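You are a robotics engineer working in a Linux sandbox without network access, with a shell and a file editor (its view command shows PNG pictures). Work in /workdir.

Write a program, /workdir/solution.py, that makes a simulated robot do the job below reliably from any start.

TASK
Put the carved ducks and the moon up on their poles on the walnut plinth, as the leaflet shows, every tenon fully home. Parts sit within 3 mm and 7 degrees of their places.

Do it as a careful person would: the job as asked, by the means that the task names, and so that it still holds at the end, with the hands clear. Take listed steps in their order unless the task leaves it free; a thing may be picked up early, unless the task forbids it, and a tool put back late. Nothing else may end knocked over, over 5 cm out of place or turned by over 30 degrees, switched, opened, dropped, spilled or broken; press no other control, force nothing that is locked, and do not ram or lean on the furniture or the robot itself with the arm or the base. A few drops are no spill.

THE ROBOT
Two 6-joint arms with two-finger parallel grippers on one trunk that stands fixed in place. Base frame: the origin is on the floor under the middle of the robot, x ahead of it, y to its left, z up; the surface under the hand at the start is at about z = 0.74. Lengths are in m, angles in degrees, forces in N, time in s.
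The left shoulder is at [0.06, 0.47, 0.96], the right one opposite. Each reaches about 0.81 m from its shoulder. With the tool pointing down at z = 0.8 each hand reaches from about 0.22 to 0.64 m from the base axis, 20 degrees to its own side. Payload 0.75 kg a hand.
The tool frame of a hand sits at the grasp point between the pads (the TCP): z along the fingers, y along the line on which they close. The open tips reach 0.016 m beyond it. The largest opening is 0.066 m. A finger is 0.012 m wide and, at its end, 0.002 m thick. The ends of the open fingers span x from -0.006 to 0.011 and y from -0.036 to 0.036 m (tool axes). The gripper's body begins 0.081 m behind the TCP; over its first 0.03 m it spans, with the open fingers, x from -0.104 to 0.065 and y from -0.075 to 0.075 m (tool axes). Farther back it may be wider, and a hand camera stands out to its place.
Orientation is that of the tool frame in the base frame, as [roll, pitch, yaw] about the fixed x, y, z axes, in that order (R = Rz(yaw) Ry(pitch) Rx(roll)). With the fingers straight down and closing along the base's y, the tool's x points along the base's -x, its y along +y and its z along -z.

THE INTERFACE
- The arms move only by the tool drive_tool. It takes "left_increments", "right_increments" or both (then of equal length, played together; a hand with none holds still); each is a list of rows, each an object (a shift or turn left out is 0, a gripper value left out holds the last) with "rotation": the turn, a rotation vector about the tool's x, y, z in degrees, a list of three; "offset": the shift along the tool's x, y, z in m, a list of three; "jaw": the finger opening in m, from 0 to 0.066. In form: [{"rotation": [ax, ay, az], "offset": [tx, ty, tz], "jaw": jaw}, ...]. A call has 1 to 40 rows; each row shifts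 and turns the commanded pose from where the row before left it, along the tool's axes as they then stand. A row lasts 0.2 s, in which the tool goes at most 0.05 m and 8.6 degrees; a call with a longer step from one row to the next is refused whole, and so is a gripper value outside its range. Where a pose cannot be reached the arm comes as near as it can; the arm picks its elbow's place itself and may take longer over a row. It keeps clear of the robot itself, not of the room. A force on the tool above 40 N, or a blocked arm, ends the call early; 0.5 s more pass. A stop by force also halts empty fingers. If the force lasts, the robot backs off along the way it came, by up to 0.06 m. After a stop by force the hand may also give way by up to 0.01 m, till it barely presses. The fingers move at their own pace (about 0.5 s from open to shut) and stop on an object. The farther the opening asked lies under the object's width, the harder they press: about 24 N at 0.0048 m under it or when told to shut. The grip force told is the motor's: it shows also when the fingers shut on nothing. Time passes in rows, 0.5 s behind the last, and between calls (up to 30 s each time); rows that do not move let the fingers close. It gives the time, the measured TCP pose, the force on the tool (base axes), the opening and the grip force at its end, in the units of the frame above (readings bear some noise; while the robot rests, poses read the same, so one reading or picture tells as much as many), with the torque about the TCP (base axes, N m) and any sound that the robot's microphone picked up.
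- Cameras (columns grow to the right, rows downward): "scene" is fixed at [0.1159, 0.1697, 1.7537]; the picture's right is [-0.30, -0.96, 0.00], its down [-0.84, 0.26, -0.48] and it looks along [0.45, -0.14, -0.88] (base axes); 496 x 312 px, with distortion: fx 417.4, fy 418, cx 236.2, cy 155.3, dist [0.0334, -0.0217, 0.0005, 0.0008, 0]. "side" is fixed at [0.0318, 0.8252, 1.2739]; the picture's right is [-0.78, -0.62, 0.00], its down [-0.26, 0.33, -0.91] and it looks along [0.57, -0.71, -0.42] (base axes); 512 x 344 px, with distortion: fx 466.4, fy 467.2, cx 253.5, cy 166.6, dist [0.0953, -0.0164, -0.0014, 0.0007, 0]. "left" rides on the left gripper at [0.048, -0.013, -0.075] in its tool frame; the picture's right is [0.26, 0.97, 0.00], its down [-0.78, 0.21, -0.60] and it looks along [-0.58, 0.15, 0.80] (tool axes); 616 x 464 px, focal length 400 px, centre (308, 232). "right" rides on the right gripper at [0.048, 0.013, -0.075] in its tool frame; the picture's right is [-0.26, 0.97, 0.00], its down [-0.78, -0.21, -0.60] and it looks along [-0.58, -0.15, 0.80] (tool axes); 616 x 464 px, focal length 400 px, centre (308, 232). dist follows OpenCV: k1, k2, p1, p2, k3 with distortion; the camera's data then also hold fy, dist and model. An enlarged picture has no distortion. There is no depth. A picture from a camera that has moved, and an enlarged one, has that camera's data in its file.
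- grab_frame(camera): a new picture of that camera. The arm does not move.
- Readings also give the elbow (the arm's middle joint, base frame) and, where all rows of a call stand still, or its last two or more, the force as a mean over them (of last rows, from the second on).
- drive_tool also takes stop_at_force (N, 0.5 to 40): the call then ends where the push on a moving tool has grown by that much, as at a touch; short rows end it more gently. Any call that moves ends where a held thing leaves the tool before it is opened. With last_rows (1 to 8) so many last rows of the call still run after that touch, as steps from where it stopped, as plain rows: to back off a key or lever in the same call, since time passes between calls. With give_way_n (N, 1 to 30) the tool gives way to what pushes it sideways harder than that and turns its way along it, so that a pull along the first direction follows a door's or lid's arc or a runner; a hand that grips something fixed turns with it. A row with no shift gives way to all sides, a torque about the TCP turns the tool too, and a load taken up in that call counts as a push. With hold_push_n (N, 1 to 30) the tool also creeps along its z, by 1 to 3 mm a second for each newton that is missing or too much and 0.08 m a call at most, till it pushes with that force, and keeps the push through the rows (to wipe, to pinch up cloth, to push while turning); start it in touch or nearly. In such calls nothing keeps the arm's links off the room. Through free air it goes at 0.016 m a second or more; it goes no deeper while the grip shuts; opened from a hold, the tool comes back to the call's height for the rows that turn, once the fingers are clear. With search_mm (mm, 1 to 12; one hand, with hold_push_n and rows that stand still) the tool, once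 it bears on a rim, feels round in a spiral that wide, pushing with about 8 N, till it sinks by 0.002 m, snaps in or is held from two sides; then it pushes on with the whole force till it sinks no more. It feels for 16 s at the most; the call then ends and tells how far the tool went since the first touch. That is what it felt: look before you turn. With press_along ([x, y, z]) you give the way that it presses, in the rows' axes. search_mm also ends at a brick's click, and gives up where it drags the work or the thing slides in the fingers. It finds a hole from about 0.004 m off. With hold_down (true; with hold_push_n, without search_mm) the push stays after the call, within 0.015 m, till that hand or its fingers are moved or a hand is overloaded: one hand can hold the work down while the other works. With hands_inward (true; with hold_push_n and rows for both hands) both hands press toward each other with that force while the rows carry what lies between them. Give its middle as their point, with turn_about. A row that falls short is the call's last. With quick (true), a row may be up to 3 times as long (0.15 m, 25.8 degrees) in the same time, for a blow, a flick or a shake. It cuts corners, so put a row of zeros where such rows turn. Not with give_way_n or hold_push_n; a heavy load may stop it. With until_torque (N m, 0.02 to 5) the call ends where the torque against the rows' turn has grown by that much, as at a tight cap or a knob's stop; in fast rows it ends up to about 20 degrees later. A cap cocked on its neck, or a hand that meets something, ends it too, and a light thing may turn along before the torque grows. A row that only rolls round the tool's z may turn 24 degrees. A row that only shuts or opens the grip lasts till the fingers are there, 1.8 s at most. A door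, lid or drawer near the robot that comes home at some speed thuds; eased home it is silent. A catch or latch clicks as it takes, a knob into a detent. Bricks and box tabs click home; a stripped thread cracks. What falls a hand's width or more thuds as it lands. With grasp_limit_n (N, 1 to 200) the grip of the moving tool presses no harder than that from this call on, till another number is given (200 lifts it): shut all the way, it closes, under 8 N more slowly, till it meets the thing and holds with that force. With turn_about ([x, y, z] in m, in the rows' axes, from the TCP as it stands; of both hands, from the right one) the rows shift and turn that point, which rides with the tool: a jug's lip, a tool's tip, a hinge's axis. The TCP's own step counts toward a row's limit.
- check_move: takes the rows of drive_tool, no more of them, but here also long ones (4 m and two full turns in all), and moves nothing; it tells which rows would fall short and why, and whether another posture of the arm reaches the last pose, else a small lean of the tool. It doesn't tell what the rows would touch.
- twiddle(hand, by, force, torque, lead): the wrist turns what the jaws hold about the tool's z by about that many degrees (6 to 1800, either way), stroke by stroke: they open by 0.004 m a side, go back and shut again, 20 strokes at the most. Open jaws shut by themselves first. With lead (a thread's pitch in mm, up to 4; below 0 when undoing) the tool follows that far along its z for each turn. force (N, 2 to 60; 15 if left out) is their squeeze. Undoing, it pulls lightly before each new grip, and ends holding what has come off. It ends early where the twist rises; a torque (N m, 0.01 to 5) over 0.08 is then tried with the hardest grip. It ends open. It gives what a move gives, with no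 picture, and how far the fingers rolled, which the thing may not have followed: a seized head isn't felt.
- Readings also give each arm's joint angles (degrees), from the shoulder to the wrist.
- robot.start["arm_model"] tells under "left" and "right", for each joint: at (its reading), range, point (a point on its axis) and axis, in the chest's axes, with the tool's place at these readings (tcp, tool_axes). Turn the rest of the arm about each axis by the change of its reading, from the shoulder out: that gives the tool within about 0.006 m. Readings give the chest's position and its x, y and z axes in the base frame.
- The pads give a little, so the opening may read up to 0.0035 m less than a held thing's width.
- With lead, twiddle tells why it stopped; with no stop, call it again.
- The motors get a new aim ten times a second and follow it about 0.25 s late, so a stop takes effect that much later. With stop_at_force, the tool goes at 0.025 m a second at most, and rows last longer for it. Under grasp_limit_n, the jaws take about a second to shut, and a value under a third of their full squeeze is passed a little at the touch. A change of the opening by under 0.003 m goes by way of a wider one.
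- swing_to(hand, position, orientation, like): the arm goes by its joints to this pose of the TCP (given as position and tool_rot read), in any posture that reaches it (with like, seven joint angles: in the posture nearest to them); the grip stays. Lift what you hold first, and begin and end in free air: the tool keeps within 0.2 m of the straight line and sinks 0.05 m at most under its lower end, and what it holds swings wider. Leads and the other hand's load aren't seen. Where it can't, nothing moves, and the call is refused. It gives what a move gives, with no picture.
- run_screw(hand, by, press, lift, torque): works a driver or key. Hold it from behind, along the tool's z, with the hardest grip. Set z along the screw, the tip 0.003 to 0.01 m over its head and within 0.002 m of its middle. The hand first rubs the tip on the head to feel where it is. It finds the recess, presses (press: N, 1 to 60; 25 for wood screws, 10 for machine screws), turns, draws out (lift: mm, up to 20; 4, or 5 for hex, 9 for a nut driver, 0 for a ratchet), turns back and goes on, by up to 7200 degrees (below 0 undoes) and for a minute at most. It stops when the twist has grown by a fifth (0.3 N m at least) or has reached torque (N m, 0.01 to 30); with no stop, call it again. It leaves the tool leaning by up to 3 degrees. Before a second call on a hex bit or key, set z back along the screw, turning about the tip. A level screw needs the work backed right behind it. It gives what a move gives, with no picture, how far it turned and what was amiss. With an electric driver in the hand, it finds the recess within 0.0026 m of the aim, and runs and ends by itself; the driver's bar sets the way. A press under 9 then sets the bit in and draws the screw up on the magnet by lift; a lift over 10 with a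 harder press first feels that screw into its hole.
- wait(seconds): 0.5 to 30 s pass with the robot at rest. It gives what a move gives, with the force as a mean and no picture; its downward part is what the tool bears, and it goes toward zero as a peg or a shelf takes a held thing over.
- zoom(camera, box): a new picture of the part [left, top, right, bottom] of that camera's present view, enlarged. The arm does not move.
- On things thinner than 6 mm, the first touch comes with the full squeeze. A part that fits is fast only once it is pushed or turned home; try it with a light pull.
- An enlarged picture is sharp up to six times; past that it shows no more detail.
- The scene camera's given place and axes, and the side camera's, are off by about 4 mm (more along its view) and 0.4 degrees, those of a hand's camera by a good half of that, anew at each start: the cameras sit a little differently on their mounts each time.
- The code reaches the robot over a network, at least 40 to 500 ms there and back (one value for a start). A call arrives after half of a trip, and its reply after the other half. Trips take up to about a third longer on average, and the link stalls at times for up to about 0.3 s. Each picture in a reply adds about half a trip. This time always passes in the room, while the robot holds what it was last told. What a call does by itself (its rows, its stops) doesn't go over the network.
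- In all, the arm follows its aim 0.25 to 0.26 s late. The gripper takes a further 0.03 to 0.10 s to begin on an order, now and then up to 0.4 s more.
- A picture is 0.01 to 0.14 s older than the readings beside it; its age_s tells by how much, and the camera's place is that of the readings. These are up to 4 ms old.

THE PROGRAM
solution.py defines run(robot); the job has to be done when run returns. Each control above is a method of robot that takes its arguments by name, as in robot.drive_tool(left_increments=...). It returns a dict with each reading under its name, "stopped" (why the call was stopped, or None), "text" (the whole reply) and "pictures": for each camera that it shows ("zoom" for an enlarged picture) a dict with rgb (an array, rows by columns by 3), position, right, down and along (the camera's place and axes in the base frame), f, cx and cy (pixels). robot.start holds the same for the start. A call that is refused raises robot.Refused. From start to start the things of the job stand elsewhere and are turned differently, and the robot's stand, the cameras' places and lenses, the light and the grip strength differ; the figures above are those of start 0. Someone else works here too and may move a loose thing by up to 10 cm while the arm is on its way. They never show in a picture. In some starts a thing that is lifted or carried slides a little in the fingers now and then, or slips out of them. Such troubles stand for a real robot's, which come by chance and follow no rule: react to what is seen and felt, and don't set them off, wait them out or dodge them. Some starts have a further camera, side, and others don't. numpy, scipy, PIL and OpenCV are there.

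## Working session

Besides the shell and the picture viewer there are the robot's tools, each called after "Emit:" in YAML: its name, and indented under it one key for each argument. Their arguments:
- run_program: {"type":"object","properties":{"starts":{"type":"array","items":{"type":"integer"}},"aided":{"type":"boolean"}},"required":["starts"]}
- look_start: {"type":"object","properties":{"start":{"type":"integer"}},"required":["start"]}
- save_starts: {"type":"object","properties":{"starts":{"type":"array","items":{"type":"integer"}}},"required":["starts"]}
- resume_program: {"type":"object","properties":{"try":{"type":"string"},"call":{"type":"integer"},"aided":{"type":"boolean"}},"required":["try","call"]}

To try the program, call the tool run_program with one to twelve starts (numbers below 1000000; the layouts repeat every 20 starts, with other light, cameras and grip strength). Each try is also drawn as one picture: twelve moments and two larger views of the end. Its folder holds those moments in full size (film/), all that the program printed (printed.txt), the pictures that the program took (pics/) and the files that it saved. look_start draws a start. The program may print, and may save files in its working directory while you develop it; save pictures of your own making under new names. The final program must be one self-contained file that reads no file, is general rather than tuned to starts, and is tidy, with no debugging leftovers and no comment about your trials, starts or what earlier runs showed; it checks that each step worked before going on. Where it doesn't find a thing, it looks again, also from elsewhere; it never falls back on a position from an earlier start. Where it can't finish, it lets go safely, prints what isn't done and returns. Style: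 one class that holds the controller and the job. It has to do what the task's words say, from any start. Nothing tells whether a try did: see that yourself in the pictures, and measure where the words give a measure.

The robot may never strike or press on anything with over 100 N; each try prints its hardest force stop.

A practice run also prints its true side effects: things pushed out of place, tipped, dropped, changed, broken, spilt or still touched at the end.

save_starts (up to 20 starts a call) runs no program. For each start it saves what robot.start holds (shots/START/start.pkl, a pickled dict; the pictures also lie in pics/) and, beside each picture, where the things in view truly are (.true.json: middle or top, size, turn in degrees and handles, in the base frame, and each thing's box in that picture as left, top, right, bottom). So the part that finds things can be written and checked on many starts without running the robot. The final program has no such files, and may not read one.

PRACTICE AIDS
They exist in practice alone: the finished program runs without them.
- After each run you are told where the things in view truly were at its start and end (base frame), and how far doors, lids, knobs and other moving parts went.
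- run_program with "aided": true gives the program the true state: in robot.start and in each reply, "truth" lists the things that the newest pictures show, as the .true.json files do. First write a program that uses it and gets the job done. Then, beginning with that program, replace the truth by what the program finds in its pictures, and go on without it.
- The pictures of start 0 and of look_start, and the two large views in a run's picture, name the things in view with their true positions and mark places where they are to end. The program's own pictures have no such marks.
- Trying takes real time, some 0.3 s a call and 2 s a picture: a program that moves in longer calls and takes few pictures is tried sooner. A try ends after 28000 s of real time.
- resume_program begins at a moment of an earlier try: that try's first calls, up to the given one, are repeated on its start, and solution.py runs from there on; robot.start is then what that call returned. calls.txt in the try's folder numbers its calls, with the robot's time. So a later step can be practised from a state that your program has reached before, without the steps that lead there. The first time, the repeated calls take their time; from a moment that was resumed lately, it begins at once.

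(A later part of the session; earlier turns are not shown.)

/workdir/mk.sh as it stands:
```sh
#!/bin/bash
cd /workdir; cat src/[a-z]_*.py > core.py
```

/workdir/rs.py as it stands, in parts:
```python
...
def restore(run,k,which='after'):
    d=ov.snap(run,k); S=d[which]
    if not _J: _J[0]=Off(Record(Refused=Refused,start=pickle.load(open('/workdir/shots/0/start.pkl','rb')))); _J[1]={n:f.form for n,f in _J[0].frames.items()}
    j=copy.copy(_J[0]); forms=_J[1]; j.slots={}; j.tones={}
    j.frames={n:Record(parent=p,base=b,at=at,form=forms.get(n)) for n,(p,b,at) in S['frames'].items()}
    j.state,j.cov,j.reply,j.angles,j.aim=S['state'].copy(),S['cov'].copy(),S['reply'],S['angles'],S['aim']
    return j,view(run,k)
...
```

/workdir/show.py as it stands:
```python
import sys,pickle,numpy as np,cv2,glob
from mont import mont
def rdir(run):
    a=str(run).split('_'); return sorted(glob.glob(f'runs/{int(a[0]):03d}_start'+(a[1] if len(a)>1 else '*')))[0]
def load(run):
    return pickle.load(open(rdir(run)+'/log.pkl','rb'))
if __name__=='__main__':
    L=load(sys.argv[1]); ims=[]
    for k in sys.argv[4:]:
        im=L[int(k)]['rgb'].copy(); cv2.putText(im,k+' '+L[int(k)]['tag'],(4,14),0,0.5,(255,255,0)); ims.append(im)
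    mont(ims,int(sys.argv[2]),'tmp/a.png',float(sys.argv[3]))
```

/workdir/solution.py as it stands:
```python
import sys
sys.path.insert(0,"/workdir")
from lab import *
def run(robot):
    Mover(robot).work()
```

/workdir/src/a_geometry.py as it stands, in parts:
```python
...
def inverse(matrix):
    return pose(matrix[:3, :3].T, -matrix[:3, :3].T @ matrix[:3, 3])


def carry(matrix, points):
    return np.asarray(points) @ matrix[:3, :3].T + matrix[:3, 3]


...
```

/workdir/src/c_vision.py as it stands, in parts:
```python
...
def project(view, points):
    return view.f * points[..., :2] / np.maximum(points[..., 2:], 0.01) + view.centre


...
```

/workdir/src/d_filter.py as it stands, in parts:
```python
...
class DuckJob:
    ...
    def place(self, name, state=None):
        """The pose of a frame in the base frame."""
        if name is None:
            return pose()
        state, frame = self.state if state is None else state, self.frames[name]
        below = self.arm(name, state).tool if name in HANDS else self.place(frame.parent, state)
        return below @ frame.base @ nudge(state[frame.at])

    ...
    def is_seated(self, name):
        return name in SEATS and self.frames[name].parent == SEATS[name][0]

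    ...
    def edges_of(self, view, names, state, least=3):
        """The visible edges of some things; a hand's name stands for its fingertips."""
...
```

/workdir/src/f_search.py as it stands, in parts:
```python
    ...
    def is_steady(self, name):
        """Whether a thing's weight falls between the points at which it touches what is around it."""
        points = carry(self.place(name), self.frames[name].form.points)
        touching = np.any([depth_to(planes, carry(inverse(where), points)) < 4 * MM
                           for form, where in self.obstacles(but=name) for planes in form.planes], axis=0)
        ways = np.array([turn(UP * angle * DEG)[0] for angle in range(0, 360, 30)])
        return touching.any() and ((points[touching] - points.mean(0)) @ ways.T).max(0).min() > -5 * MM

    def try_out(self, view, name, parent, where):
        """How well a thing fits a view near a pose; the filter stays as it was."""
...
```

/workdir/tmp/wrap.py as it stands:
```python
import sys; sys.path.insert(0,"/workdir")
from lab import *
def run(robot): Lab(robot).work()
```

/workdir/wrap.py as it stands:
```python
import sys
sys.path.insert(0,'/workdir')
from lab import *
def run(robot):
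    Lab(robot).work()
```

```bash
cd /workdir && printf 'import sys\nsys.path.insert(0,"/workdir")\nfrom lab import *\ndef run(robot):\n    Lab(robot).work()\n' > wrap.py; head -8 rs.py; cat ov.py | head -12; find runs -name notes.txt | tr '\n' ' ' | cut -c1-1500; echo; python3 - <<'EOF'
import glob,re,collections,numpy as np
D=collections.defaultdict(list)
for f in sorted(glob.glob('/workdir/runs/02[3-6]*/notes.txt')):
    seated=set()
    for l in open(f):
        w=l.split()
        if len(w)>3 and w[1]=='home' and 'True' in l: seated.add(w[2]+{'pole':'P','body':'B','head':'H'}.get(w[3],''))
        if len(w)>3 and w[1]=='pic' and w[3] in('scene','side'):
            for t in w[6:]:
                n,v=t.split(':')
                if n in seated: D[w[3],n].append(int(v))
for k,v in sorted(D.items()): print(k,len(v),np.percentile(v,[5,25,50,75]))
EOF
```

```text
"restore a filter snapshot offline"
import pickle,ov
from lab import *
from show import rdir
import __main__
class Refused(Exception): pass
__main__.Refused=Refused
class Off(DuckJob):
"python3 ov.py RUN[_start] COLS SCALE ids  (id with r suffix = raw picture) -> tmp/a.png"
import sys,cv2,pickle,numpy as np
from show import rdir; from mont import mont
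def snap(run,k):
    d=pickle.load(open(f'{rdir(run)}/snap/{int(k):03d}.pkl','rb')); d['pic']['rgb']=cv2.imdecode(d['pic']['rgb'],1); return d
if __name__=='__main__':
    ims=[]
    for k in sys.argv[4:]:
        if k.endswith('r'): ims.append((255*(snap(sys.argv[1],k[:-1])['pic']['rgb']/255.)**.75).astype(np.uint8))
        else: ims.append(cv2.imread(f'{rdir(sys.argv[1])}/ov/{int(k):03d}.jpg')[...,::-1].copy())
    mont(ims,int(sys.argv[2]),'tmp/a.png',float(sys.argv[3]))
runs/015_start0/notes.txt runs/016_start3/notes.txt runs/019_start17/notes.txt runs/026_start57/notes.txt runs/019_start18/notes.txt runs/016_start2/notes.txt runs/026_start52/notes.txt runs/016_start6/notes.txt runs/019_start19/notes.txt runs/016_start4/notes.txt runs/026_start55/notes.txt runs/017_start0/notes.txt runs/026_start41/notes.txt runs/019_start8/notes.txt runs/018_start4/notes.txt runs/026_start58/notes.txt runs/026_start46/notes.txt runs/017_start9/notes.txt runs/017_start4/notes.txt runs/018_start0/notes.txt runs/009_start0/notes.txt runs/016_start5/notes.txt runs/016_start7/notes.txt runs/017_start6/notes.txt runs/014_start0/notes.txt runs/012_start0/notes.txt runs/016_start0/notes.txt runs/019_start10/notes.txt runs/019_start13/notes.txt runs/010_start0/notes.txt runs/018_start9/notes.txt runs/016_start1/notes.txt runs/026_start49/notes.txt runs/026_start43/notes.txt runs/019_start15/notes.txt runs/019_start11/notes.txt runs/013_start0/notes.txt 

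('scene', 'blackB') 118 [85.85 88.   89.   90.  ]
('scene', 'blackH') 6 [74.25 75.25 78.   83.  ]
('scene', 'cherryB') 61 [56. 86. 87. 87.]
('scene', 'cherryH') 27 [60.1 81.5 83.  85.5]
('scene', 'longP') 284 [74.15 79.   82.   85.  ]
('scene', 'longestP') 362 [70. 77. 79. 82.]
('scene', 'middleP') 159 [74. 77. 81. 83.]
('scene', 'moon') 125 [79.2 86.  87.  87. ]
('scene', 'paleB') 121 [80. 84. 86. 88.]
('scene', 'paleH') 22 [64.05 66.   67.   72.25]
('scene', 'shortP') 88 [72.   77.75 82.   84.  ]
('scene', 'shortestP') 90 [73.35 78.   82.5  84.  ]
('scene', 'walnutB') 130 [80. 87. 89. 90.]
('scene', 'walnutH') 8 [75.7  79.25 80.   81.  ]
('side', 'blackB') 129 [72.4 80.  84.  86. ]
('side', 'blackH') 4 [84.15 84.75 85.   85.75]
('side', 'cherryB') 50 [46.35 79.25 81.   83.75]
('side', 'cherryH') 18 [59.1 71.  83.  83. ]
('side', 'longP') 290 [71.45 78.   81.   83.  ]
('side', 'longestP') 382 [73. 78. 81. 85.]
('side', 'middleP') 204 [69.  75.  78.5 82. ]
('side', 'moon') 54 [80.   81.25 84.   87.  ]
('side', 'paleB') 125 [64. 75. 77. 79.]
('side', 'paleH') 35 [60.7 72.5 77.  82.5]
('side', 'shortP') 147 [71. 77. 81. 85.]
('side', 'shortestP') 118 [65.85 77.   81.   82.75]
('side', 'walnutB') 74 [63.   73.25 82.   87.  ]
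('side', 'walnutH') 3 [78.8 82.  86.  86.5]
```

```bash
cd /workdir && cat > t60.py <<'EOF'
from rs import *
import glob,collections
D=collections.defaultdict(list)
for run in ('026_49','026_41','026_46','026_58','026_55'):
    ks=[int(l.split()[2]) for l in open(rdir(run)+'/notes.txt') if l.split()[1:2]==['pic'] and l.split()[3] in('scene','side')]
    for k in ks[::2]:
        try: j,v=restore(run,k)
        except Exception as e: continue
        j.mistakes=[]; j.fences=[]
        for n in SEATS:
            if j.is_seated(n):
                uv=project(v,carry(inverse(j.place(v.camera+' camera'))@j.place(n),j.frames[n].form.corners))
                if not ((uv>-40)&(uv<v.size+40)).all(): continue
                e=j.edges_of(v,[n],j.state)
                D[n,v.camera].append((j.try_out(v,n,SEATS[n][0],j.place(n)).merit,e[n].portion.sum() if e else 0,j.is_steady(n)))
for k,v in sorted(D.items()): v=np.array(v); print(k,len(v),'merit',np.percentile(v[:,0],[25,50,100]),'portion',np.percentile(v[:,1],[25,50,100]),'steady',v[:,2].mean())
EOF
timeout 550 python3 t60.py
```

```text
('black body', 'scene') 4 merit [0.89 0.89 0.9 ] portion [0.74 0.78 1.  ] steady 1.0
('black body', 'side') 99 merit [0.8  0.85 0.9 ] portion [0.55 0.84 1.  ] steady 1.0
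('black head', 'scene') 3 merit [0.77 0.8  0.85] portion [0.69 0.71 0.76] steady 1.0
('black head', 'side') 6 merit [0.39 0.87 0.88] portion [0.28 0.74 0.85] steady 1.0
('cherry body', 'scene') 5 merit [0.88 0.89 0.9 ] portion [0.76 0.82 1.  ] steady 1.0
('cherry body', 'side') 71 merit [0.   0.83 0.89] portion [0.  0.8 1. ] steady 1.0
('cherry head', 'scene') 3 merit [0.77 0.87 0.88] portion [0.75 0.78 0.79] steady 1.0
('cherry head', 'side') 31 merit [0.   0.   0.88] portion [0.   0.   0.84] steady 1.0
('long pole', 'scene') 19 merit [0.   0.79 0.87] portion [0.   0.59 0.92] steady 1.0
('long pole', 'side') 133 merit [0.52 0.76 0.87] portion [0.33 0.51 0.91] steady 1.0
('longest pole', 'scene') 44 merit [0.   0.78 0.85] portion [0.   0.85 0.94] steady 1.0
('longest pole', 'side') 95 merit [0.45 0.69 0.84] portion [0.27 0.42 0.92] steady 1.0
('middle pole', 'scene') 32 merit [0.77 0.81 0.85] portion [0.54 0.9  0.91] steady 1.0
('middle pole', 'side') 90 merit [0.27 0.77 0.87] portion [0.17 0.62 0.69] steady 1.0
('moon', 'scene') 7 merit [0.34 0.68 0.81] portion [0.19 0.38 1.  ] steady 1.0
('moon', 'side') 75 merit [0.   0.43 0.88] portion [0.   0.24 1.  ] steady 1.0
('pale body', 'scene') 2 merit [0.88 0.88 0.88] portion [0.77 0.78 0.79] steady 1.0
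('pale body', 'side') 100 merit [0.49 0.8  0.87] portion [0.28 0.78 1.  ] steady 1.0
('pale head', 'scene') 2 merit [0.7  0.71 0.75] portion [0.71 0.71 0.71] steady 1.0
('pale head', 'side') 35 merit [0.62 0.75 0.88] portion [0.38 0.45 0.84] steady 1.0
('short pole', 'scene') 4 merit [0.6  0.68 0.79] portion [0.35 0.4  0.47] steady 1.0
('short pole', 'side') 75 merit [0.65 0.77 0.89] portion [0.49 0.59 0.87] steady 1.0
('shortest pole', 'scene') 5 merit [0.   0.   0.47] portion [0.   0.   0.31] steady 1.0
('shortest pole', 'side') 130 merit [0.66 0.81 0.87] portion [0.43 0.52 0.83] steady 1.0
('walnut body', 'scene') 4 merit [0.88 0.9  0.9 ] portion [0.8  0.81 0.84] steady 1.0
('walnut body', 'side') 87 merit [0.   0.7  0.89] portion [0.  0.4 1. ] steady 1.0
('walnut head', 'scene') 5 merit [0.81 0.83 0.88] portion [0.73 0.78 0.82] steady 1.0
('walnut head', 'side') 14 merit [0.  0.  0.9] portion [0.   0.   0.83] steady 1.0
```

```bash
cd /workdir; ls; wc -l src/*.py; ./mk.sh; cp core.py solution.py; wc -l solution.py; ls runs | tail -8
```

```text
__pycache__
b2.py
bundle.py
core.py
dbg.py
dev.py
dry.py
ed.py
eng.py
fing.py
fing2.py
grip.py
grip6.py
jerr.py
kin.py
lab.py
mk.sh
mont.py
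ov.py
params.json
pics
plan1.py
plot.py
rect.py
rs.py
runs
sand.py
shapes.py
shots
show.py
solution.py
src
start0
t1.py
t10.py
t11.py
t12.py
t13.py
t14.py
t15.py
t16.py
t17.py
t2.py
t3.py
t4.py
t5.py
t6.py
t60.py
t7.py
t8.py
t9.py
tmp
views.py
wrap.py
   151 src/a_geometry.py
   200 src/b_shapes.py
   124 src/b_tkinds.py
    99 src/c_vision.py
   302 src/d_filter.py
   174 src/e_motion.py
   108 src/e_plan.py
   149 src/e_route.py
   194 src/f_search.py
   265 src/g_hands.py
   107 src/h_job.py
  1873 total
1873 solution.py
031_start82
031_start83
031_start84
031_start85
031_start86
031_start87
031_start88
031_start89
```

```bash
cd /workdir; cat src/f_search.py src/h_job.py
```

```text
    # ------------------------------------------------------------ searching

    def sweep(self, view, name, places, stride):
        """The given poses, each shifted level by up to half a stride to where it fits the view, best first."""
        camera, form, ranked = self.place(f'{view.camera} camera'), self.frames[name].form, []
        if view.camera == 'scene' and name in self.tones:
            unlike = (((view.tones - self.tones[name]) / [0.55, 0.17, 0.25]) ** 2).sum(2)
            view.maps, view.focus = {}, cv2.dilate(np.exp(-unlike / 2).astype(np.float32), np.ones((9, 9)))
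        for where in places:
            relative = inverse(camera) @ where
            edges = outline_of(form, relative, view)
            edges = some_of(edges, ~hidden_by(form, inverse(relative)[:3, 3], edges.lifted, 0))
            if edges.weight.sum() < 3:
                continue
            edges = some_of(edges, slice(None, None, len(edges.weight) // 130 + 1))
            middle = edges.points.mean(0)
            shrink = int(np.clip(form.radius * view.f / middle[2] / 22, 1, 4))
            reach = min(int(0.55 * stride * view.f / middle[2] / shrink / 8 + 1) * 8, 72)
            scores = shift_scores(view, shrink, edges.pixels, edges.normal, edges.weight, reach)
            cell = np.array(np.unravel_index(scores.argmax(), scores.shape)[::-1]) - reach
            ray = camera[:3, :3] @ (middle / middle[2] + np.r_[cell * shrink / view.f, 0])
            old = carry(camera, middle)
            new = camera[:3, 3] + ray * (old[2] - camera[2, 3]) / ray[2]
            ranked.append((scores.max() * min(len(edges.weight) / 60, 1), shifted(where, new - old)))
        view.maps, view.focus = {}, None
        return [where for _, where in sorted(ranked, key=lambda entry: -entry[0])]

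    def leads_around(self, camera, name, centre, across=1):
        """Closer views of the likeliest places near a point, each with some poses in which the thing may lie there."""
        form, eye, large = self.frames[name].form, self.place(f'{camera} camera')[:3, 3], name in BASES
        stride = 0.15 if large else 0.12
        lies = ([spot(z=TABLE_HEIGHT / MM, yaw=yaw) for yaw in range(-132, -47, 6)] if large else
                [lying(form, turn(UP * yaw * DEG) @ rest)
                 for yaw, rest in product(range(0, 360, 15), self.kinds[name].rests)])
        leaning = [] if large else [lying(form, tumble) for tumble in Rotation.random(900, self.chance).as_matrix()]
        cells = [np.r_[centre[:2] + np.array(cell) * stride, 0]
                 for cell in product((-1, 0, 1), range(-across, across + 1))]
        view = self.picture(camera, np.r_[centre[:2], TABLE_HEIGHT], (across + 0.3) * stride)
        others = [other for other in self.things() if other != name and not self.holder(other)]
        taken = [(self.middle(other), self.frames[other].form.radius * (1.2 if large else 0.3))
                 for other in others if (other in BASES) == large]
        fresh = []
        for where in self.sweep(view, name, [shifted(lie, cell) for lie, cell in product(lies, cells)], stride):
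            middle = carry(where, form.centre)
            if all(np.linalg.norm(np.cross(other - middle, unit(eye - middle))) > size for other, size in taken):
                fresh.append(middle)
                taken.append((middle, 0.4 * form.radius))
        under = [] if large else [(self.frames[other].form, self.place(other)) for other in others]

        def raised(where, way):
            while under and gap_between([(form, where)], under, MM) < -0.5 * MM:
                where = shifted(where, way / way[2] * MM)
            return where

        for middle in fresh[:4]:
            view = self.picture(camera, middle, form.radius + 0.02)
            ranked = [self.sweep(view, name, [shifted(lie, middle * [1, 1, 0]) for lie in some], form.radius)[:4]
                      for some in (lies, leaning)]
            yield view, 'table', [raised(where, eye - middle) for where in sum(ranked, [])]

    def leads(self, name):
        """Views with poses to try for a thing: its known places, then ever farther around, then from elsewhere."""
        frame, last = self.frames[name], self.middle(name)
        known = [(frame.parent, self.place(name))] if last[2] < AWAY / 2 else []
        known += [(parent, self.place(parent) @ base) for parent, base in (self.slots.get(name), SEATS.get(name))
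                  if parent != frame.parent] if name in self.slots else []
        last = last if known else np.array([0.55, 0.1, TABLE_HEIGHT])
        for camera, (parent, where) in product(self.fixed, known):
            yield self.picture(camera, carry(where, frame.form.centre), frame.form.radius + 0.02), parent, [where]
        tiles = [np.array(tile) for tile in product((0.38, 0.68), (-0.42, -0.1, 0.22, 0.54), [TABLE_HEIGHT])]
        yield from self.leads_around('scene', name, last, 1 if known else 3)
        for tile in sorted(tiles, key=lambda tile: np.linalg.norm(tile - last)):
            yield from self.leads_around('scene', name, tile)
        for hand in sorted(HANDS, key=lambda hand: HANDS[hand] * last[1]):
            if not self.held(hand) and self.watch(hand, last, [name], 60, 0.3):
                self.look([hand])
                for parent, where in known[:1]:
                    yield self.picture(hand, last, frame.form.radius + 0.03), parent, [where]
                yield from self.leads_around(hand, name, last)
                self.withdraw(hand)

    def suppose(self, name, parent, where):
        """Notes a thing at a pose, with the doubt that suits the way it stands there."""
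        self.reset(name, parent, inverse(self.place(parent)) @ where, spread(0.3, 0.5))
        if name in BASES:
            self.stand(name, 8, 4)
        elif parent == 'table':
            self.loosen(name, [4, 4, 2], [8, 8, 6], pose(None, self.middle(name)))

    def is_steady(self, name):
        """Whether a thing's weight falls between the points at which it touches what is around it."""
        points = carry(self.place(name), self.frames[name].form.points)
        touching = np.any([depth_to(planes, carry(inverse(where), points)) < 4 * MM
                           for form, where in self.obstacles(but=name) for planes in form.planes], axis=0)
        ways = np.array([turn(UP * angle * DEG)[0] for angle in range(0, 360, 30)])
        return touching.any() and ((points[touching] - points.mean(0)) @ ways.T).max(0).min() > -5 * MM

    def try_out(self, view, name, parent, where):
        """How well a thing fits a view near a pose; the filter stays as it was."""
        frame = self.frames[name]
        before = frame.parent, frame.base, self.state.copy(), self.cov.copy()
        self.suppose(name, parent, where)
        share = self.measure(view, [name]).get(name, 0)
        shown = list(self.edges_of(view, [name], self.state).values())
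        share -= 0.08 * sum(other == name and np.linalg.norm(middle - self.middle(name)) < 0.008
                            and abs(axis @ self.place(name)[:3, 2]) > 0.94 for other, middle, axis in self.mistakes)
        share -= 0.2 * (share > FAIR and not self.is_steady(name))
        found = Record(parent=parent, where=self.place(name),
                       merit=sum(share * min(2 * edges.portion.sum(), 1) for edges in shown),
                       score=sum((share - FAIR) * edges.weight.sum() for edges in shown))
        frame.parent, frame.base, self.state, self.cov = before
        return found

    def find(self, name):
        """Finds out anew where a thing is that no hand holds; tells whether it was found."""
        best, was_seated = Record(merit=FAIR, parent=None), self.is_seated(name)
        for view, parent, places in self.leads(name):
            tries = [self.try_out(view, name, parent, where) for where in places]
            best = max([best, *sorted(tries, key=lambda found: found.score)[-1:]], key=lambda found: found.merit)
            if best.merit > (CLEAR if best.parent == 'table' and name in SEATS else SURE):
                break
        if best.parent:
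            self.suppose(name, best.parent, best.where)
            self.strays |= {name} if best.parent == 'table' else set()
            self.missing([name], self.fixed, self.middle(name), self.frames[name].form.radius + 0.02)
            if self.is_seated(name) and not was_seated:
                self.check_home(name)
        return best.parent is not None

    def stand(self, name, millimetres, degrees):
        """Notes that a thing stands on the table, about where it was last known."""
        where = self.place(name)
        level = spot(*where[:2, 3] / MM, 0, np.arctan2(where[1, 0], where[0, 0]) / DEG)
        self.reset(name, 'table', level, spread([millimetres, millimetres, 0.2], [0.1, 0.1, degrees]))

    # ------------------------------------------------------------ the survey

    def deal(self, names, parent, slots, costs, cov):
        """Gives each part the slot that suits it."""
        for row, column in zip(*linear_sum_assignment(costs)):
            self.reset(names[row], parent, slots[column], cov)
            self.slots[names[row]] = parent, slots[column]

    def sort_rack(self):
        """Tells the poles and the moon apart by their outlines."""
        names, slots = [*POLE_LENGTHS, 'moon'], [spot(*slot, RACK_TOP) for slot in RACK_SLOTS]
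        cov, costs = spread([0.4, 0.4, 0.1], [0.4, 0.4, 1]), []
        self.see(['rack'], self.fixed, carry(self.place('rack'), UP * 0.06), 0.15)
        for name in names:
            costs.append([-self.weigh(name, 'rack', slot, cov) for slot in slots])
            self.reset(name, 'table', spot(z=AWAY / MM), cov)
        self.deal(names, 'rack', slots, costs, cov)
        self.note_tones(names)

    def sort_board(self):
        """Tells the woods of bodies and heads apart by their colours."""
        self.see(['board'], self.fixed, self.middle('board'), 0.15)
        for piece, x, z, cov in (('body', -44.8, MAT_TOP, spread([1, 1, 0.1], [0.3, 0.3, 1.5])),
                                 ('head', 50, RAIL_TOP, spread([0.4, 0.4, 0.1], [0.6, 0.6, 1.5]))):
            names, slots = [f'{wood} {piece}' for wood in WOODS], [spot(x, row, z) for row in BOARD_ROWS]
            self.deal(names, 'board', slots, -np.eye(len(names)), cov)
            self.note_tones(names)
            tones = np.array([self.tones[name] for name in names])
            costs = [((tones - tones.mean(0) - tone) ** 2).sum(1) for tone in WOODS.values()]
            self.deal(names, 'board', slots, costs, cov)
            self.note_tones(names)

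    def note_tones(self, names):
        """Keeps the colours of some parts, which must nearly all show where they were dealt."""
        shares = self.study_all()
        if sum(shares[name] < SEEN for name in names) > 1:
            raise Setback(f'the parts on the {self.base_of(names[0])} were not made out')
        self.tones |= {name: self.tone_of(self.views[0], name) for name in names}

    def survey(self):
        """Finds plinth, rack and board, and on them the parts; flatter views join once all that is known."""
        self.fixed = ['scene']
        for name in self.things():
            self.reset(name, 'table', spot(z=AWAY / MM), spread(0, 0))
        for hand in HANDS:
            self.measure(self.picture(hand), [hand])
            self.park(hand)
        for name in BASES:
            if not self.find(name):
                raise Setback(f'the {name} was not found')
        self.fences = [(form, self.place(name)) for name, form in clutter_shapes().items()]
        self.sort_rack()
        self.sort_board()
        self.fixed = [camera for camera in self.lenses if camera not in HANDS]
        self.look(self.fixed, self.middle('plinth'), 0.22)
        for hand, name in (('left', 'rack'), ('right', 'board')):
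            self.watch(hand, carry(self.place(name), UP * 0.04), [name, 'plinth'], 55, 0.3)
            self.see([name], [hand])

    # ------------------------------------------------------------ the job

    def withdraw(self, hand):
        """Brings a hand clear of everything and parks it."""
        name = self.held(hand)
        with suppress(Setback):
            if name in BASES:
                self.stand(name, 3, 3)
                self.let_go(hand)
            elif name and gap_between([(self.frames[name].form, self.place(name))], self.obstacles(hand)) < 0.005:
                self.glide(hand, shifted(self.place(hand), UP * LIFT))
        for way in (self.place(hand)[:3, 2] * -BACK_OFF, UP * 0.06, UP * 0.06):
            with suppress(Setback):
                return self.park(hand)
            with suppress(Setback):
                self.glide(hand, shifted(self.place(hand), way))

    def recover(self, name, afresh):
        """After a setback, frees the hands and finds out anew where a thing is, and all that it needs."""
        for hand in sorted(HANDS, key=lambda hand: self.held(hand) is not None):
            self.withdraw(hand)
        hand = self.holder(name)
        if hand and (afresh or self.missing([name], [hand])):
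            self.lay_aside(name)
        for base in BASES:
            self.confirm(base)
        if name in SEATS:
            self.confirm(SEATS[name][0])
            self.confirm(name)

    def confirm(self, name):
        """Finds anew a thing that no hand holds; if it has left its seat, also what it stood on."""
        was_seated = self.is_seated(name)
        if not self.holder(name) and not self.find(name):
            print(f'The {name} was not found.')
        if was_seated and not self.is_seated(name):
            self.confirm(SEATS[name][0])

    def persist(self, step, name=None, tries=7):
        """Does a step; after a setback it finds the named thing anew and tries again, a little differently."""
        for tried in range(tries):
            self.whim = min(tried, 3) * 0.5
            try:
                if tried and name:
                    self.recover(name, tried % 3 == 0)
                return step()
            except self.troubles as setback:
                print(f'Setback: {setback}.')
        raise Setback(f'all tries with the {name or "survey"} failed')

    def undone(self):
        return [name for name in SEATS if not self.is_seated(name) or self.base_of(name) != 'plinth']

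    def review(self):
        """Looks the finished work over from the front; a part on top that is in place vouches for those below."""
        middle = carry(self.place('plinth'), UP * 0.11)
        tops = [name for name in SEATS if all(support != name for support, _ in SEATS.values())]
        self.withdraw('right')
        self.watch('left', middle, list(SEATS), 25, 0.35)
        doubtful = self.missing(tops, ['left', *self.fixed], middle, 0.17)
        self.withdraw('left')
        for name in doubtful:
            self.confirm(name)
        for name in filter(self.is_seated, tops):
            off, centre = inverse(self.home_of(name)) @ self.place(name), self.frames[name].form.centre
            if np.linalg.norm(carry(off, centre) - centre) > 3 * MM or np.linalg.norm(turn_of(off)) > 7 * DEG:
                self.attach(name, 'table')

    def return_board(self):
        self.slide_board(self.place('board')[:3, 3] - 0.9 * self.board_drawn)

    def assemble(self):
        """Puts the parts up in the leaflet's order, and again those that the review finds amiss."""
        for _ in range(3):
            for name in self.undone():
                self.persist(partial(self.install, name), name)
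            with suppress(Setback):
                self.persist(self.return_board, 'board', 3)
            self.persist(self.review, 'plinth', 2)
            if not self.undone():
                break

    def clear_hands(self):
        for hand in HANDS:
            with suppress(*self.troubles):
                self.withdraw(hand)
                if self.held(hand):
                    self.lay_aside(self.held(hand))

    def work(self):
        """Does the job; however that ends, it lets go, puts the board back and tells what is not done."""
        try:
            self.persist(self.survey, tries=3)
            self.assemble()
        except Setback as setback:
            print(f'Stopping: {setback}.')
            self.clear_hands()
            with suppress(*self.troubles):
                self.return_board()
        self.clear_hands()
        print(f'Not done: {", ".join(self.undone())}.' if self.undone() else 'All parts are home.')
        if np.linalg.norm(self.board_drawn) > 0.04:
            print('Not done: the board is not back in its place.')


def run(robot):
    DuckJob(robot).work()
```

```bash
cd /workdir; cat src/g_hands.py src/e_route.py
```

```text
    # ------------------------------------------------------------ taking and placing

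    def approach(self, hand, tools, jaw=None):
        """Travels to the first of some poses that is within reach and free; an idle other arm makes room."""
        load = self.load(hand)
        reachable = [joints for joints in (self.solve(hand, tool) for tool in tools)
                     if joints is not None and ease_of(joints) > -2]
        if not reachable:
            raise Setback('a place is out of reach')
        rooms = [gap_between(limbs + [(form, limbs[0][1] @ where) for form, where in load], self.obstacles(), 0.02)
                 for limbs in (self.limbs(hand, joints, jaw) for joints in reachable)]
        goal, other = reachable[int(np.argmax(rooms))], OTHER[hand]
        if not self.load(other) and gap_between(self.limbs(hand, goal), self.limbs(other, self.angles[other]),
                                                0.08) < 0.08:
            self.withdraw(other)
        self.travel(hand, goal, jaw)

    def grasp(self, name, hand, hold):
        """Shuts a hand on a thing that stands, lies or is held by the other hand."""
        def goal(back=0.0):
            return backed(self.place(name) @ hold.pose, back)

        giver = self.holder(name)
        cameras = [hand, giver] if giver else [hand]
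        waits = ((0.06, 0), (0.05, 0.03), (0.09, 0), (0.03, 0.07), (0.08, 0.05), (0.05, 0.11), (BACK_OFF, 0))
        self.approach(hand, [shifted(goal(back), UP * up) for back, up in waits], min(hold.width + SPARE, OPEN))
        self.see([name], cameras)
        self.travel(hand, *self.trace(hand, [goal(BACK_OFF)]), pace=0.3)
        self.see([name], cameras)
        self.settle(hand, goal(0.025), goal()[:3, 2], 2 * MM)
        self.glide(hand, goal(0.004), pace=0.2)
        self.settle(hand, goal(), goal()[:3, 2], 0.8 * MM)
        self.relax(hand)
        self.set_jaws(hand, 0)
        if abs(self.opening(hand) + MM - hold.width) > 5 * MM:
            self.let_go(hand, hold.width)
            raise Setback(f'the fingers missed the {name}')
        self.attach(name, hand)

    def take(self, name, hand, hold):
        """Takes a part over from the other hand, or lifts it, so slowly that its tenon takes nothing along."""
        giver, under, lift = self.holder(name), self.frames[name].parent, self.lift_for(name)
        self.grasp(name, hand, hold)
        if giver:
            self.let_go(giver)
        else:
            start = self.place(hand)
            for share, step in ((0.28, MM), (0.56, MM), (1, 5 * MM)):
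                self.glide(hand, shifted(start, UP * lift * share), step)
            self.jostle(under)
        self.loosen(name, 1.5, 5)
        self.see([name], [hand, giver] if giver else [hand])
        if giver:
            self.withdraw(giver)

    def board_stroke(self, target):
        """The longest free shift of the board toward a point, with a grip that can go along; or None."""
        kind, where = self.kinds['board'], self.place('board')
        fellows = [(self.frames[name].form, self.place(name)) for name in ('plinth', 'rack')]
        shift = (target - where[:3, 3]) * [1, 1, 0]
        while np.linalg.norm(shift) > 0.02:
            if gap_between([(kind.form, shifted(where, shift))], fellows) > 0.002:
                ways = self.choices('board', [where], product(HANDS, kind.grips), self.obstacles(but='board'))
                for way in ways:
                    way.shift, way.cost = shift, way.cost + self.onward_cost(way, shift, [(self.trunk, pose())])
                if cheapest(ways):
                    return cheapest(ways)[0]
            shift = shift * 0.85
        return None

    def slide_board(self, target):
        """Draws or pushes the duck board by its rail toward a point, as far as the way is free."""
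        for _ in range(4):
            way = self.board_stroke(target)
            if not way:
                return
            self.grasp('board', way.hand, way.hold)
            where = self.place('board')
            self.glide(way.hand, shifted(self.place(way.hand), way.shift), pace=0.15)
            self.stand('board', 3, 3)
            self.board_drawn += (self.place('board') - where)[:3, 3]
            self.let_go(way.hand)
            self.see(['board'], [way.hand, 'scene'], self.middle('board'), 0.16)

    def top_of(self, name):
        """The point of a lying part's upper side that is about over its weight."""
        form, where = self.frames[name].form, self.place(name)
        core = np.argmin(np.linalg.norm(form.centres - form.middle.mean(0), axis=1))
        column = form.centres[core] + np.arange(0, 0.1, 0.3 * MM)[:, None] * where[2, :3]
        return carry(where, column[depth_to(form.planes[core], column) < 0][-1])

    def rake_stroke(self, name):
        """A touch on a part's top and a free shift that brings it as near to open ground as may be."""
        form, where, top = self.frames[name].form, shifted(self.place(name), UP * 2 * MM), self.top_of(name)
        obstacles = self.obstacles(but=name)
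        ways = self.choices(name, [pose(None, top)], product(HANDS, touches()), obstacles, 6, lift=LOW_LIFT)
        shifts = [turn(UP * angle * DEG) @ [length, 0, 0]
                  for length, angle in product((0.025, 0.05, 0.08, 0.12), range(0, 360, 15))]
        left = [np.linalg.norm((top + shift - OPEN_GROUND) * [1, 0.4, 0]) + 0.02 * self.whim * self.chance.random()
                for shift in shifts]
        for index in np.argsort(left)[:60] if ways else ():
            steps = np.linspace(0, shifts[index], int(np.linalg.norm(shifts[index]) / 0.012) + 2)[:0:-1]
            if all(gap_between([(form, shifted(where, step))], obstacles, MM) > -0.5 * MM for step in steps):
                for way in ways[:25]:
                    if all(self.onward_cost(way, step, obstacles) < np.inf for step in steps):
                        return way, shifts[index]
        raise Setback(f'the {name} lies where the fingers cannot get at it')

    def rake(self, name):
        """Presses the shut fingertips on a part that no grip reaches, and draws it out."""
        def goal(height):
            return shifted(way.hold.pose, self.top_of(name) + UP * height)

        way, shift = self.rake_stroke(name)
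        self.approach(way.hand, [backed(goal(0.005), back) for back in (0.06, 0.09, BACK_OFF)], MM)
        self.see([name], [way.hand])
        self.travel(way.hand, *self.trace(way.hand, [backed(goal(0.005), 0.02)]), pace=0.3)
        self.glide(way.hand, goal(0.005), pace=0.2)
        self.settle(way.hand, goal(0.004), -UP, MM)
        self.glide(way.hand, goal(-0.005), 0.003, pace=0.1)
        self.follow(way.hand, self.trace(way.hand, line(goal(-0.005), shifted(goal(-0.005), shift), 0.005)), pace=0.12)
        self.glide(way.hand, shifted(goal(LOW_LIFT), shift), pace=0.2)
        self.glide(way.hand, backed(self.place(way.hand)))
        self.suppose(name, 'table', shifted(self.place(name), shift))
        self.withdraw(way.hand)
        if not self.find(name):
            raise Setback(f'the {name} was lost from sight')

    def let_go(self, hand, width=0):
        self.relax(hand)
        self.set_jaws(hand, min(max(width, self.opening(hand)) + SPARE, OPEN))
        self.glide(hand, backed(self.place(hand)))

    def holding(self, name, where):
        """The hand's pose that brings its part to a pose."""
        return where @ inverse(self.place(name)) @ self.place(self.holder(name))

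    def lay_aside(self, name):
        """Lets a held part go on a free spot of the table, as low as its grip allows."""
        hand, kind, hold = self.holder(name), self.kinds[name], self.grip_on(name)
        resting = [turn(UP * yaw * DEG) @ rest @ twin[:3, :3]
                   for yaw, rest, twin in product(range(0, 360, 30), kind.rests, kind.twins)]
        hanging = [attitude(heading, tilt, 0, roll) @ hold.pose[:3, :3].T
                   for heading, tilt, roll in product(range(-90, 91, 30), (0, 30, 60), range(0, 360, 90))]
        for turns, height in ((resting, 1), (resting, 8), (resting, 16), (hanging, 2), (hanging, 20), (hanging, 45)):
            places = [spot(*point, height) @ lying(kind.form, rotation)
                      for point, rotation in product(OPEN_SPOTS, turns)]
            for way in self.choices(name, places, [(hand, hold)], self.obstacles(but=name), 1)[:1]:
                self.approach(hand, [self.holding(name, shifted(way.where, UP * LIFT))])
                self.glide(hand, self.holding(name, way.where), pace=0.15)
                self.suppose(name, 'table', shifted(way.where, -UP * height * MM))
                self.let_go(hand)
                return self.withdraw(hand)
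        raise Setback(f'the {name} cannot be laid down')

    def jostle(self, name):
        """Notes that a thing may have been pushed, and with it all that it stands on."""
        if self.is_seated(name):
            self.loosen(name, [0.1, 0.1, 0], [0.4, 0.4, 0.7])
            self.jostle(self.frames[name].parent)
        elif name != 'table':
            self.loosen(self.base_of(name), [0.8, 0.8, 0], [0, 0, 0.4])

    def home_of(self, name):
        """The place of a part on the plinth, free of the play in the joints under it."""
        return self.home_of(SEATS[name][0]) @ SEATS[name][1] if name in SEATS else self.place(name)

    def check_home(self, name):
        """Tells by the last pictures whether a part is fully home; if not, it counts as loose."""
        (support, seat), cov = SEATS[name], spread([0.15, 0.15, 1.2], [0.5, 0.5, 1])
        bases = [seat @ spot(z=height) for height in range(0, 15, 2)]
        self.reset(name, support, max(bases, key=lambda base: self.weigh(name, support, base, cov)), cov)
        share = max(self.measure(view, [name]).get(name, 0) for view in self.views)
        if share < FAIR or (inverse(self.place(support) @ seat) @ self.place(name))[2, 3] > 0.9 * MM:
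            self.attach(name, 'table')
            return False
        self.reset(name, support, seat, spread([0.15, 0.15, 0.1], [0.4, 0.4, 1]))
        self.study_all()
        return True

    def mount(self, name, twin):
        """Lines a held part up over its seat, lowers it home and lets it go."""
        hand, (support, seat) = self.holder(name), SEATS[name]
        joint, other = self.kinds[name].joint, OTHER[hand]

        def over(height, aside=0.0):
            where = pose(self.home_of(name)[:3, :3], carry(self.place(support) @ seat, UP * height)) @ twin
            return shifted(self.holding(name, where), aside)

        def miss():
            return (inverse(self.place(support) @ seat) @ self.place(name) @ inverse(twin))[:3, 3]

        def check(names, *more):
            self.see(names, [other, hand, *more], carry(self.place(support) @ seat, UP * 0.012), 0.05)

        def sinks(aim, below, steps):
            for _ in range(steps):
                self.glide(hand, aim(), 0.003, pace=0.1)
                if miss()[2] < below:
                    return True
            return False

        def enters(trim):
            """A tenon that bears on the rim skids away from the shoulder, so it is aimed a little short."""
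            short = unit((shoulder_of(hand) - self.middle(name)) * [1, 1, 0]) * MM
            self.glide(hand, over(joint + 0.009))
            self.settle(hand, over(joint + 0.0055), -UP, 2 * MM)
            check([name, support], *self.fixed)
            self.settle(hand, over(joint + 0.0035, short + trim), -UP, MM)
            entered = sinks(lambda: over(min(miss()[2], joint) - 0.003, 0.3 * short + trim), joint - 0.004, 6)
            self.jostle(support)
            if entered:
                sinks(lambda: over(-MM), 1.5 * MM, 3)
                check([name])
            return entered and miss()[2] < joint / 2 and np.linalg.norm(miss()[:2]) < 2.5 * MM

        def rise():
            for _ in range(3):
                if miss()[2] < joint + 0.003:
                    self.glide(hand, shifted(self.place(hand), UP * (joint + 0.009 - miss()[2])))
            check([name, support])

        self.approach(hand, [over(LIFT + up) for up in (0.01, 0.02, 0)])
        self.watch(other, carry(self.place(support) @ seat, UP * 0.015), [support, name], 25)
        self.see([name, support], [other, hand])
        for reach in (0, 0, 0.8, 1, 1.2):
            if enters(turn(UP * self.chance.uniform(0, 360) * DEG)[0] * reach * MM):
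                break
            rise()
        else:
            raise Setback(f'the {name} did not go into its seat')
        if abs(turn_of(inverse(self.home_of(name) @ twin) @ self.place(name))[2]) > 2 * DEG:
            self.glide(hand, self.holding(name, self.home_of(name) @ twin), pace=0.1)
            self.jostle(support)
        self.reset(name, support, seat, spread([0.15, 0.15, 1.2], [0.5, 0.5, 1]))
        self.jostle(support)
        self.let_go(hand)
        self.look([other, hand, *self.fixed], self.middle(name), self.frames[name].form.radius + 0.02)
        if not self.check_home(name):
            raise Setback(f'the {name} is not fully home')

    def install(self, name):
        """Brings a part from wherever it is to its seat, after what it is to stand on."""
        support, seat = SEATS[name]
        if support in self.undone():
            if self.holder(name):
                self.lay_aside(name)
            self.install(support)
        if self.base_of(name) == 'board':
            self.slide_board(np.r_[BOARD_AT_HAND, self.place('board')[1:3, 3]])
        for _ in range(9):
            if self.is_seated(name):
                return
            way = self.route(name)
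            if not way:
                self.rake(name)
            elif not self.holder(name):
                self.take(name, way.start.hand, way.start.hold)
            elif way.taker:
                self.approach(way.start.hand, [self.holding(name, way.where)])
                self.take(name, way.taker.hand, way.taker.hold)
            else:
                self.mount(name, inverse(self.place(support) @ seat) @ way.where)
        raise Setback(f'the {name} never came to a grip that suits its seat')

    # ------------------------------------------------------------ choosing grips

    def fits(self, name, hold):
        """Whether the fingers can come to a grip and shut there without the part being in their way."""
        if hold.fits is None:
            part, width = [(self.kinds[name].form, pose())], round(hold.width / MM)
            opened = [(finger_shape(width + SPARE / MM), backed(hold.pose, back)) for back in (0, 0.015, 0.03)]
            palm = [(knuckle_shape(width), hold.pose), (self.wrists['left'], hold.pose)]
            hold.fits = (gap_between([(finger_shape(width), hold.pose)], part, MM) > -1.5 * MM
                         and gap_between(opened, part, 3 * MM) > 2.5 * MM and gap_between(palm, part, 0.01) > 5 * MM)
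        return hold.fits

    def strain(self, hand, tool, like, lift):
        """The cost of reaching a pose from a posture, of backing off from it and of lifting from it."""
        ease = np.inf
        for station in (shifted(tool, UP * lift), backed(tool), tool):
            joints = self.solve(hand, station)
            ease = -1 if joints is None else min(ease, ease_of(joints))
            if ease < 0:
                return np.inf
        return 3 * np.exp(-ease / 7) + 0.15 * np.abs(joints - like).max()

    def crowding(self, hand, tool, width, obstacles, lift):
        """The cost of what stands near the open hand at a pose, backed off and lifted."""
        room = 0.024
        for station in (tool, backed(tool), shifted(tool, UP * lift)):
            fingers, *rest = self.limbs(hand, self.solve(hand, station), width + SPARE)
            room = min(2 * gap_between([fingers], obstacles, room / 2), gap_between(rest, obstacles, room))
            if room < 2.5 * MM:
                return np.inf
        return 4 * np.exp(-room / (6 * MM))

    def choices(self, name, places, holds, obstacles, most=4, like=None, lift=LIFT):
        """The best ways to hold a part at any of some places, so many for each hand, point and side of it."""
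        reachable = []
        for where, (hand, hold) in product(places, holds):
            tool = where @ hold.pose
            if tool[2, 2] < 0.3 and np.linalg.norm(backed(tool, HAND_LENGTH)[:3, 3] - shoulder_of(hand)) < 0.62:
                cost = (hold.cost + self.strain(hand, tool, self.angles[hand] if like is None else like, lift)
                        + np.linalg.norm(tool[:3, 3] - where[:3, 3]) / 0.2 + self.whim * self.chance.random())
                reachable.append(Record(cost=cost, hand=hand, hold=hold, where=where, tool=tool))
        found = {}
        for way in cheapest(reachable):
            rivals = found.setdefault((way.hand, way.hold.point, *np.round(way.hold.pose[:3, 2] * 0.99)), [])
            if (len(rivals) < most or way.cost < rivals[-1].cost - 0.2) and self.fits(name, way.hold):
                way.joints = self.solve(way.hand, way.tool)
                way.cost += self.crowding(way.hand, way.tool, way.hold.width, obstacles, lift)
                rivals[:] = cheapest(rivals + [way])[:most]
        return cheapest(sum(found.values(), []))

    def onward_cost(self, way, shift, obstacles):
        """The cost of going on level from a way of holding a thing."""
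        tool = shifted(way.tool, shift)
        cost = self.strain(way.hand, tool, way.joints, LOW_LIFT)
        return cost if cost == np.inf else cost + self.crowding(way.hand, tool, way.hold.width, obstacles, LOW_LIFT)

    def meeting(self, giver, taker, obstacles):
        """The cost and the part's pose for passing it from hand to hand."""
        def gripper(way, spare, back):
            tool, width = backed(way.hold.pose, back), round((way.hold.width + spare) / MM)
            return [(finger_shape(width), tool), (knuckle_shape(width), tool), (self.wrists[way.hand], tool)]

        pads = [carry(way.hold.pose, PAD) for way in (giver, taker)]
        if giver.hand == taker.hand or np.linalg.norm(pads[0] - pads[1]) < 0.011:
            return np.inf, None
        room = 0.012
        for one, other, back in ((giver, taker, 0), (taker, giver, 0), (giver, taker, 0.02), (taker, giver, 0.02)):
            room = gap_between(gripper(one, 0, 0), gripper(other, SPARE, back), room)
            if room < 2.5 * MM:
                return np.inf, None
        left, right = (way.hold.pose[:3, 2] for way in sorted((giver, taker), key=lambda way: way.hand))
        level = Rotation.align_vectors([[0, 1, 0]], [right - left])[0].as_matrix()
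        places = [pose(turn(UP * yaw * DEG) @ turn([0, pitch * DEG, 0]) @ level, [x, 0, TABLE_HEIGHT + 0.15])
                  for x, yaw, pitch in product((0.3, 0.36), (-20, 0, 20), range(0, 360, 30))]
        best, ways = (np.inf, None), (giver, taker)
        costs = [sum(self.strain(way.hand, where @ way.hold.pose, way.joints, 0) for way in ways)
                 + 4 * np.exp(-room / (3 * MM)) for where in places]
        for index in np.argsort(costs)[:6]:
            if costs[index] < best[0] - 0.2:
                cost = costs[index] + sum(self.crowding(way.hand, places[index] @ way.hold.pose, way.hold.width,
                                                        obstacles, 0) for way in ways)
                best = min(best, (cost, places[index]), key=lambda option: option[0])
        return best

    def grip_on(self, name):
        """The grip in which a part is held now."""
        hand = self.holder(name)
        return Record(pose=inverse(self.place(name)) @ self.place(hand), width=self.opening(hand) + MM,
                      point=None, cost=0, fits=True)

    def lift_for(self, name):
        return LOW_LIFT if self.frames[name].parent == 'table' else LIFT

    def first_grips(self, name, holds):
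        """The ways to pick a part up; one that has strayed is given more leeway toward table and cloths."""
        lift = self.lift_for(name)
        where = shifted(self.place(name), UP * MM * (lift < LIFT))
        for self.leeway in (0, 0.02, 0.04, 0.07):
            starts = self.choices(name, [where], holds, self.obstacles(but=name), 8, lift=lift)
            if starts:
                return starts
        self.leeway = 0
        return []

    def route(self, name):
        """How to hold a part first, and where it goes then: to its seat, or to a meeting with the other hand."""
        kind, holder, (support, seat) = self.kinds[name], self.holder(name), SEATS[name]
        holds = list(product(HANDS, kind.grips))
        starts = ([Record(cost=0, hand=holder, hold=self.grip_on(name), joints=self.angles[holder])] if holder
                  else self.first_grips(name, holds))
        if not starts:
            return None
        obstacles, seats = self.obstacles(but=name), [self.place(support) @ seat @ twin for twin in kind.twins]
        best = Record(cost=np.inf)
        for start in starts:
            if start.cost < best.cost:
                for end in self.choices(name, seats, [(start.hand, start.hold)], obstacles, 1, start.joints):
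                    if start.cost + end.cost < best.cost:
                        best = Record(cost=start.cost + end.cost, start=start, taker=None, where=end.where)
        if best.cost < 6:
            return best
        ends = self.choices(name, seats[:1], holds, obstacles)
        for start, end in sorted(product(starts, ends), key=lambda pair: pair[0].cost + pair[1].cost):
            if start.cost + end.cost + 4 < best.cost:
                cost, where = self.meeting(start, end, obstacles)
                if start.cost + end.cost + cost + 3 < best.cost:
                    best = Record(cost=start.cost + end.cost + cost + 3, start=start, taker=end, where=where)
        if best.cost < np.inf:
            return best
        if not ends:
            raise Setback(f'no grip brings the {name} to its seat')
        return self.roundabout(name, starts[0], ends, holds, obstacles)

    def roundabout(self, name, start, ends, holds, obstacles):
        """A passing to the other hand after which, if may be, one more leads to the seat."""
        best = Record(cost=np.inf)
        for index in self.chance.permutation(len(holds))[:500]:
            between = Record(hand=holds[index][0], hold=holds[index][1], joints=self.angles[holds[index][0]])
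            if between.hand != start.hand and best.cost > 4 and self.fits(name, between.hold):
                cost, where = self.meeting(start, between, obstacles)
                cost += between.hold.cost
                if cost < best.cost:
                    cost += min(8, *(end.cost + self.meeting(between, end, obstacles)[0] for end in ends[:10:2]))
                    if cost < best.cost:
                        best = Record(cost=cost, start=start, taker=between, where=where)
        if best.cost == np.inf:
            raise Setback(f'the {name} cannot be passed on')
        return best
```

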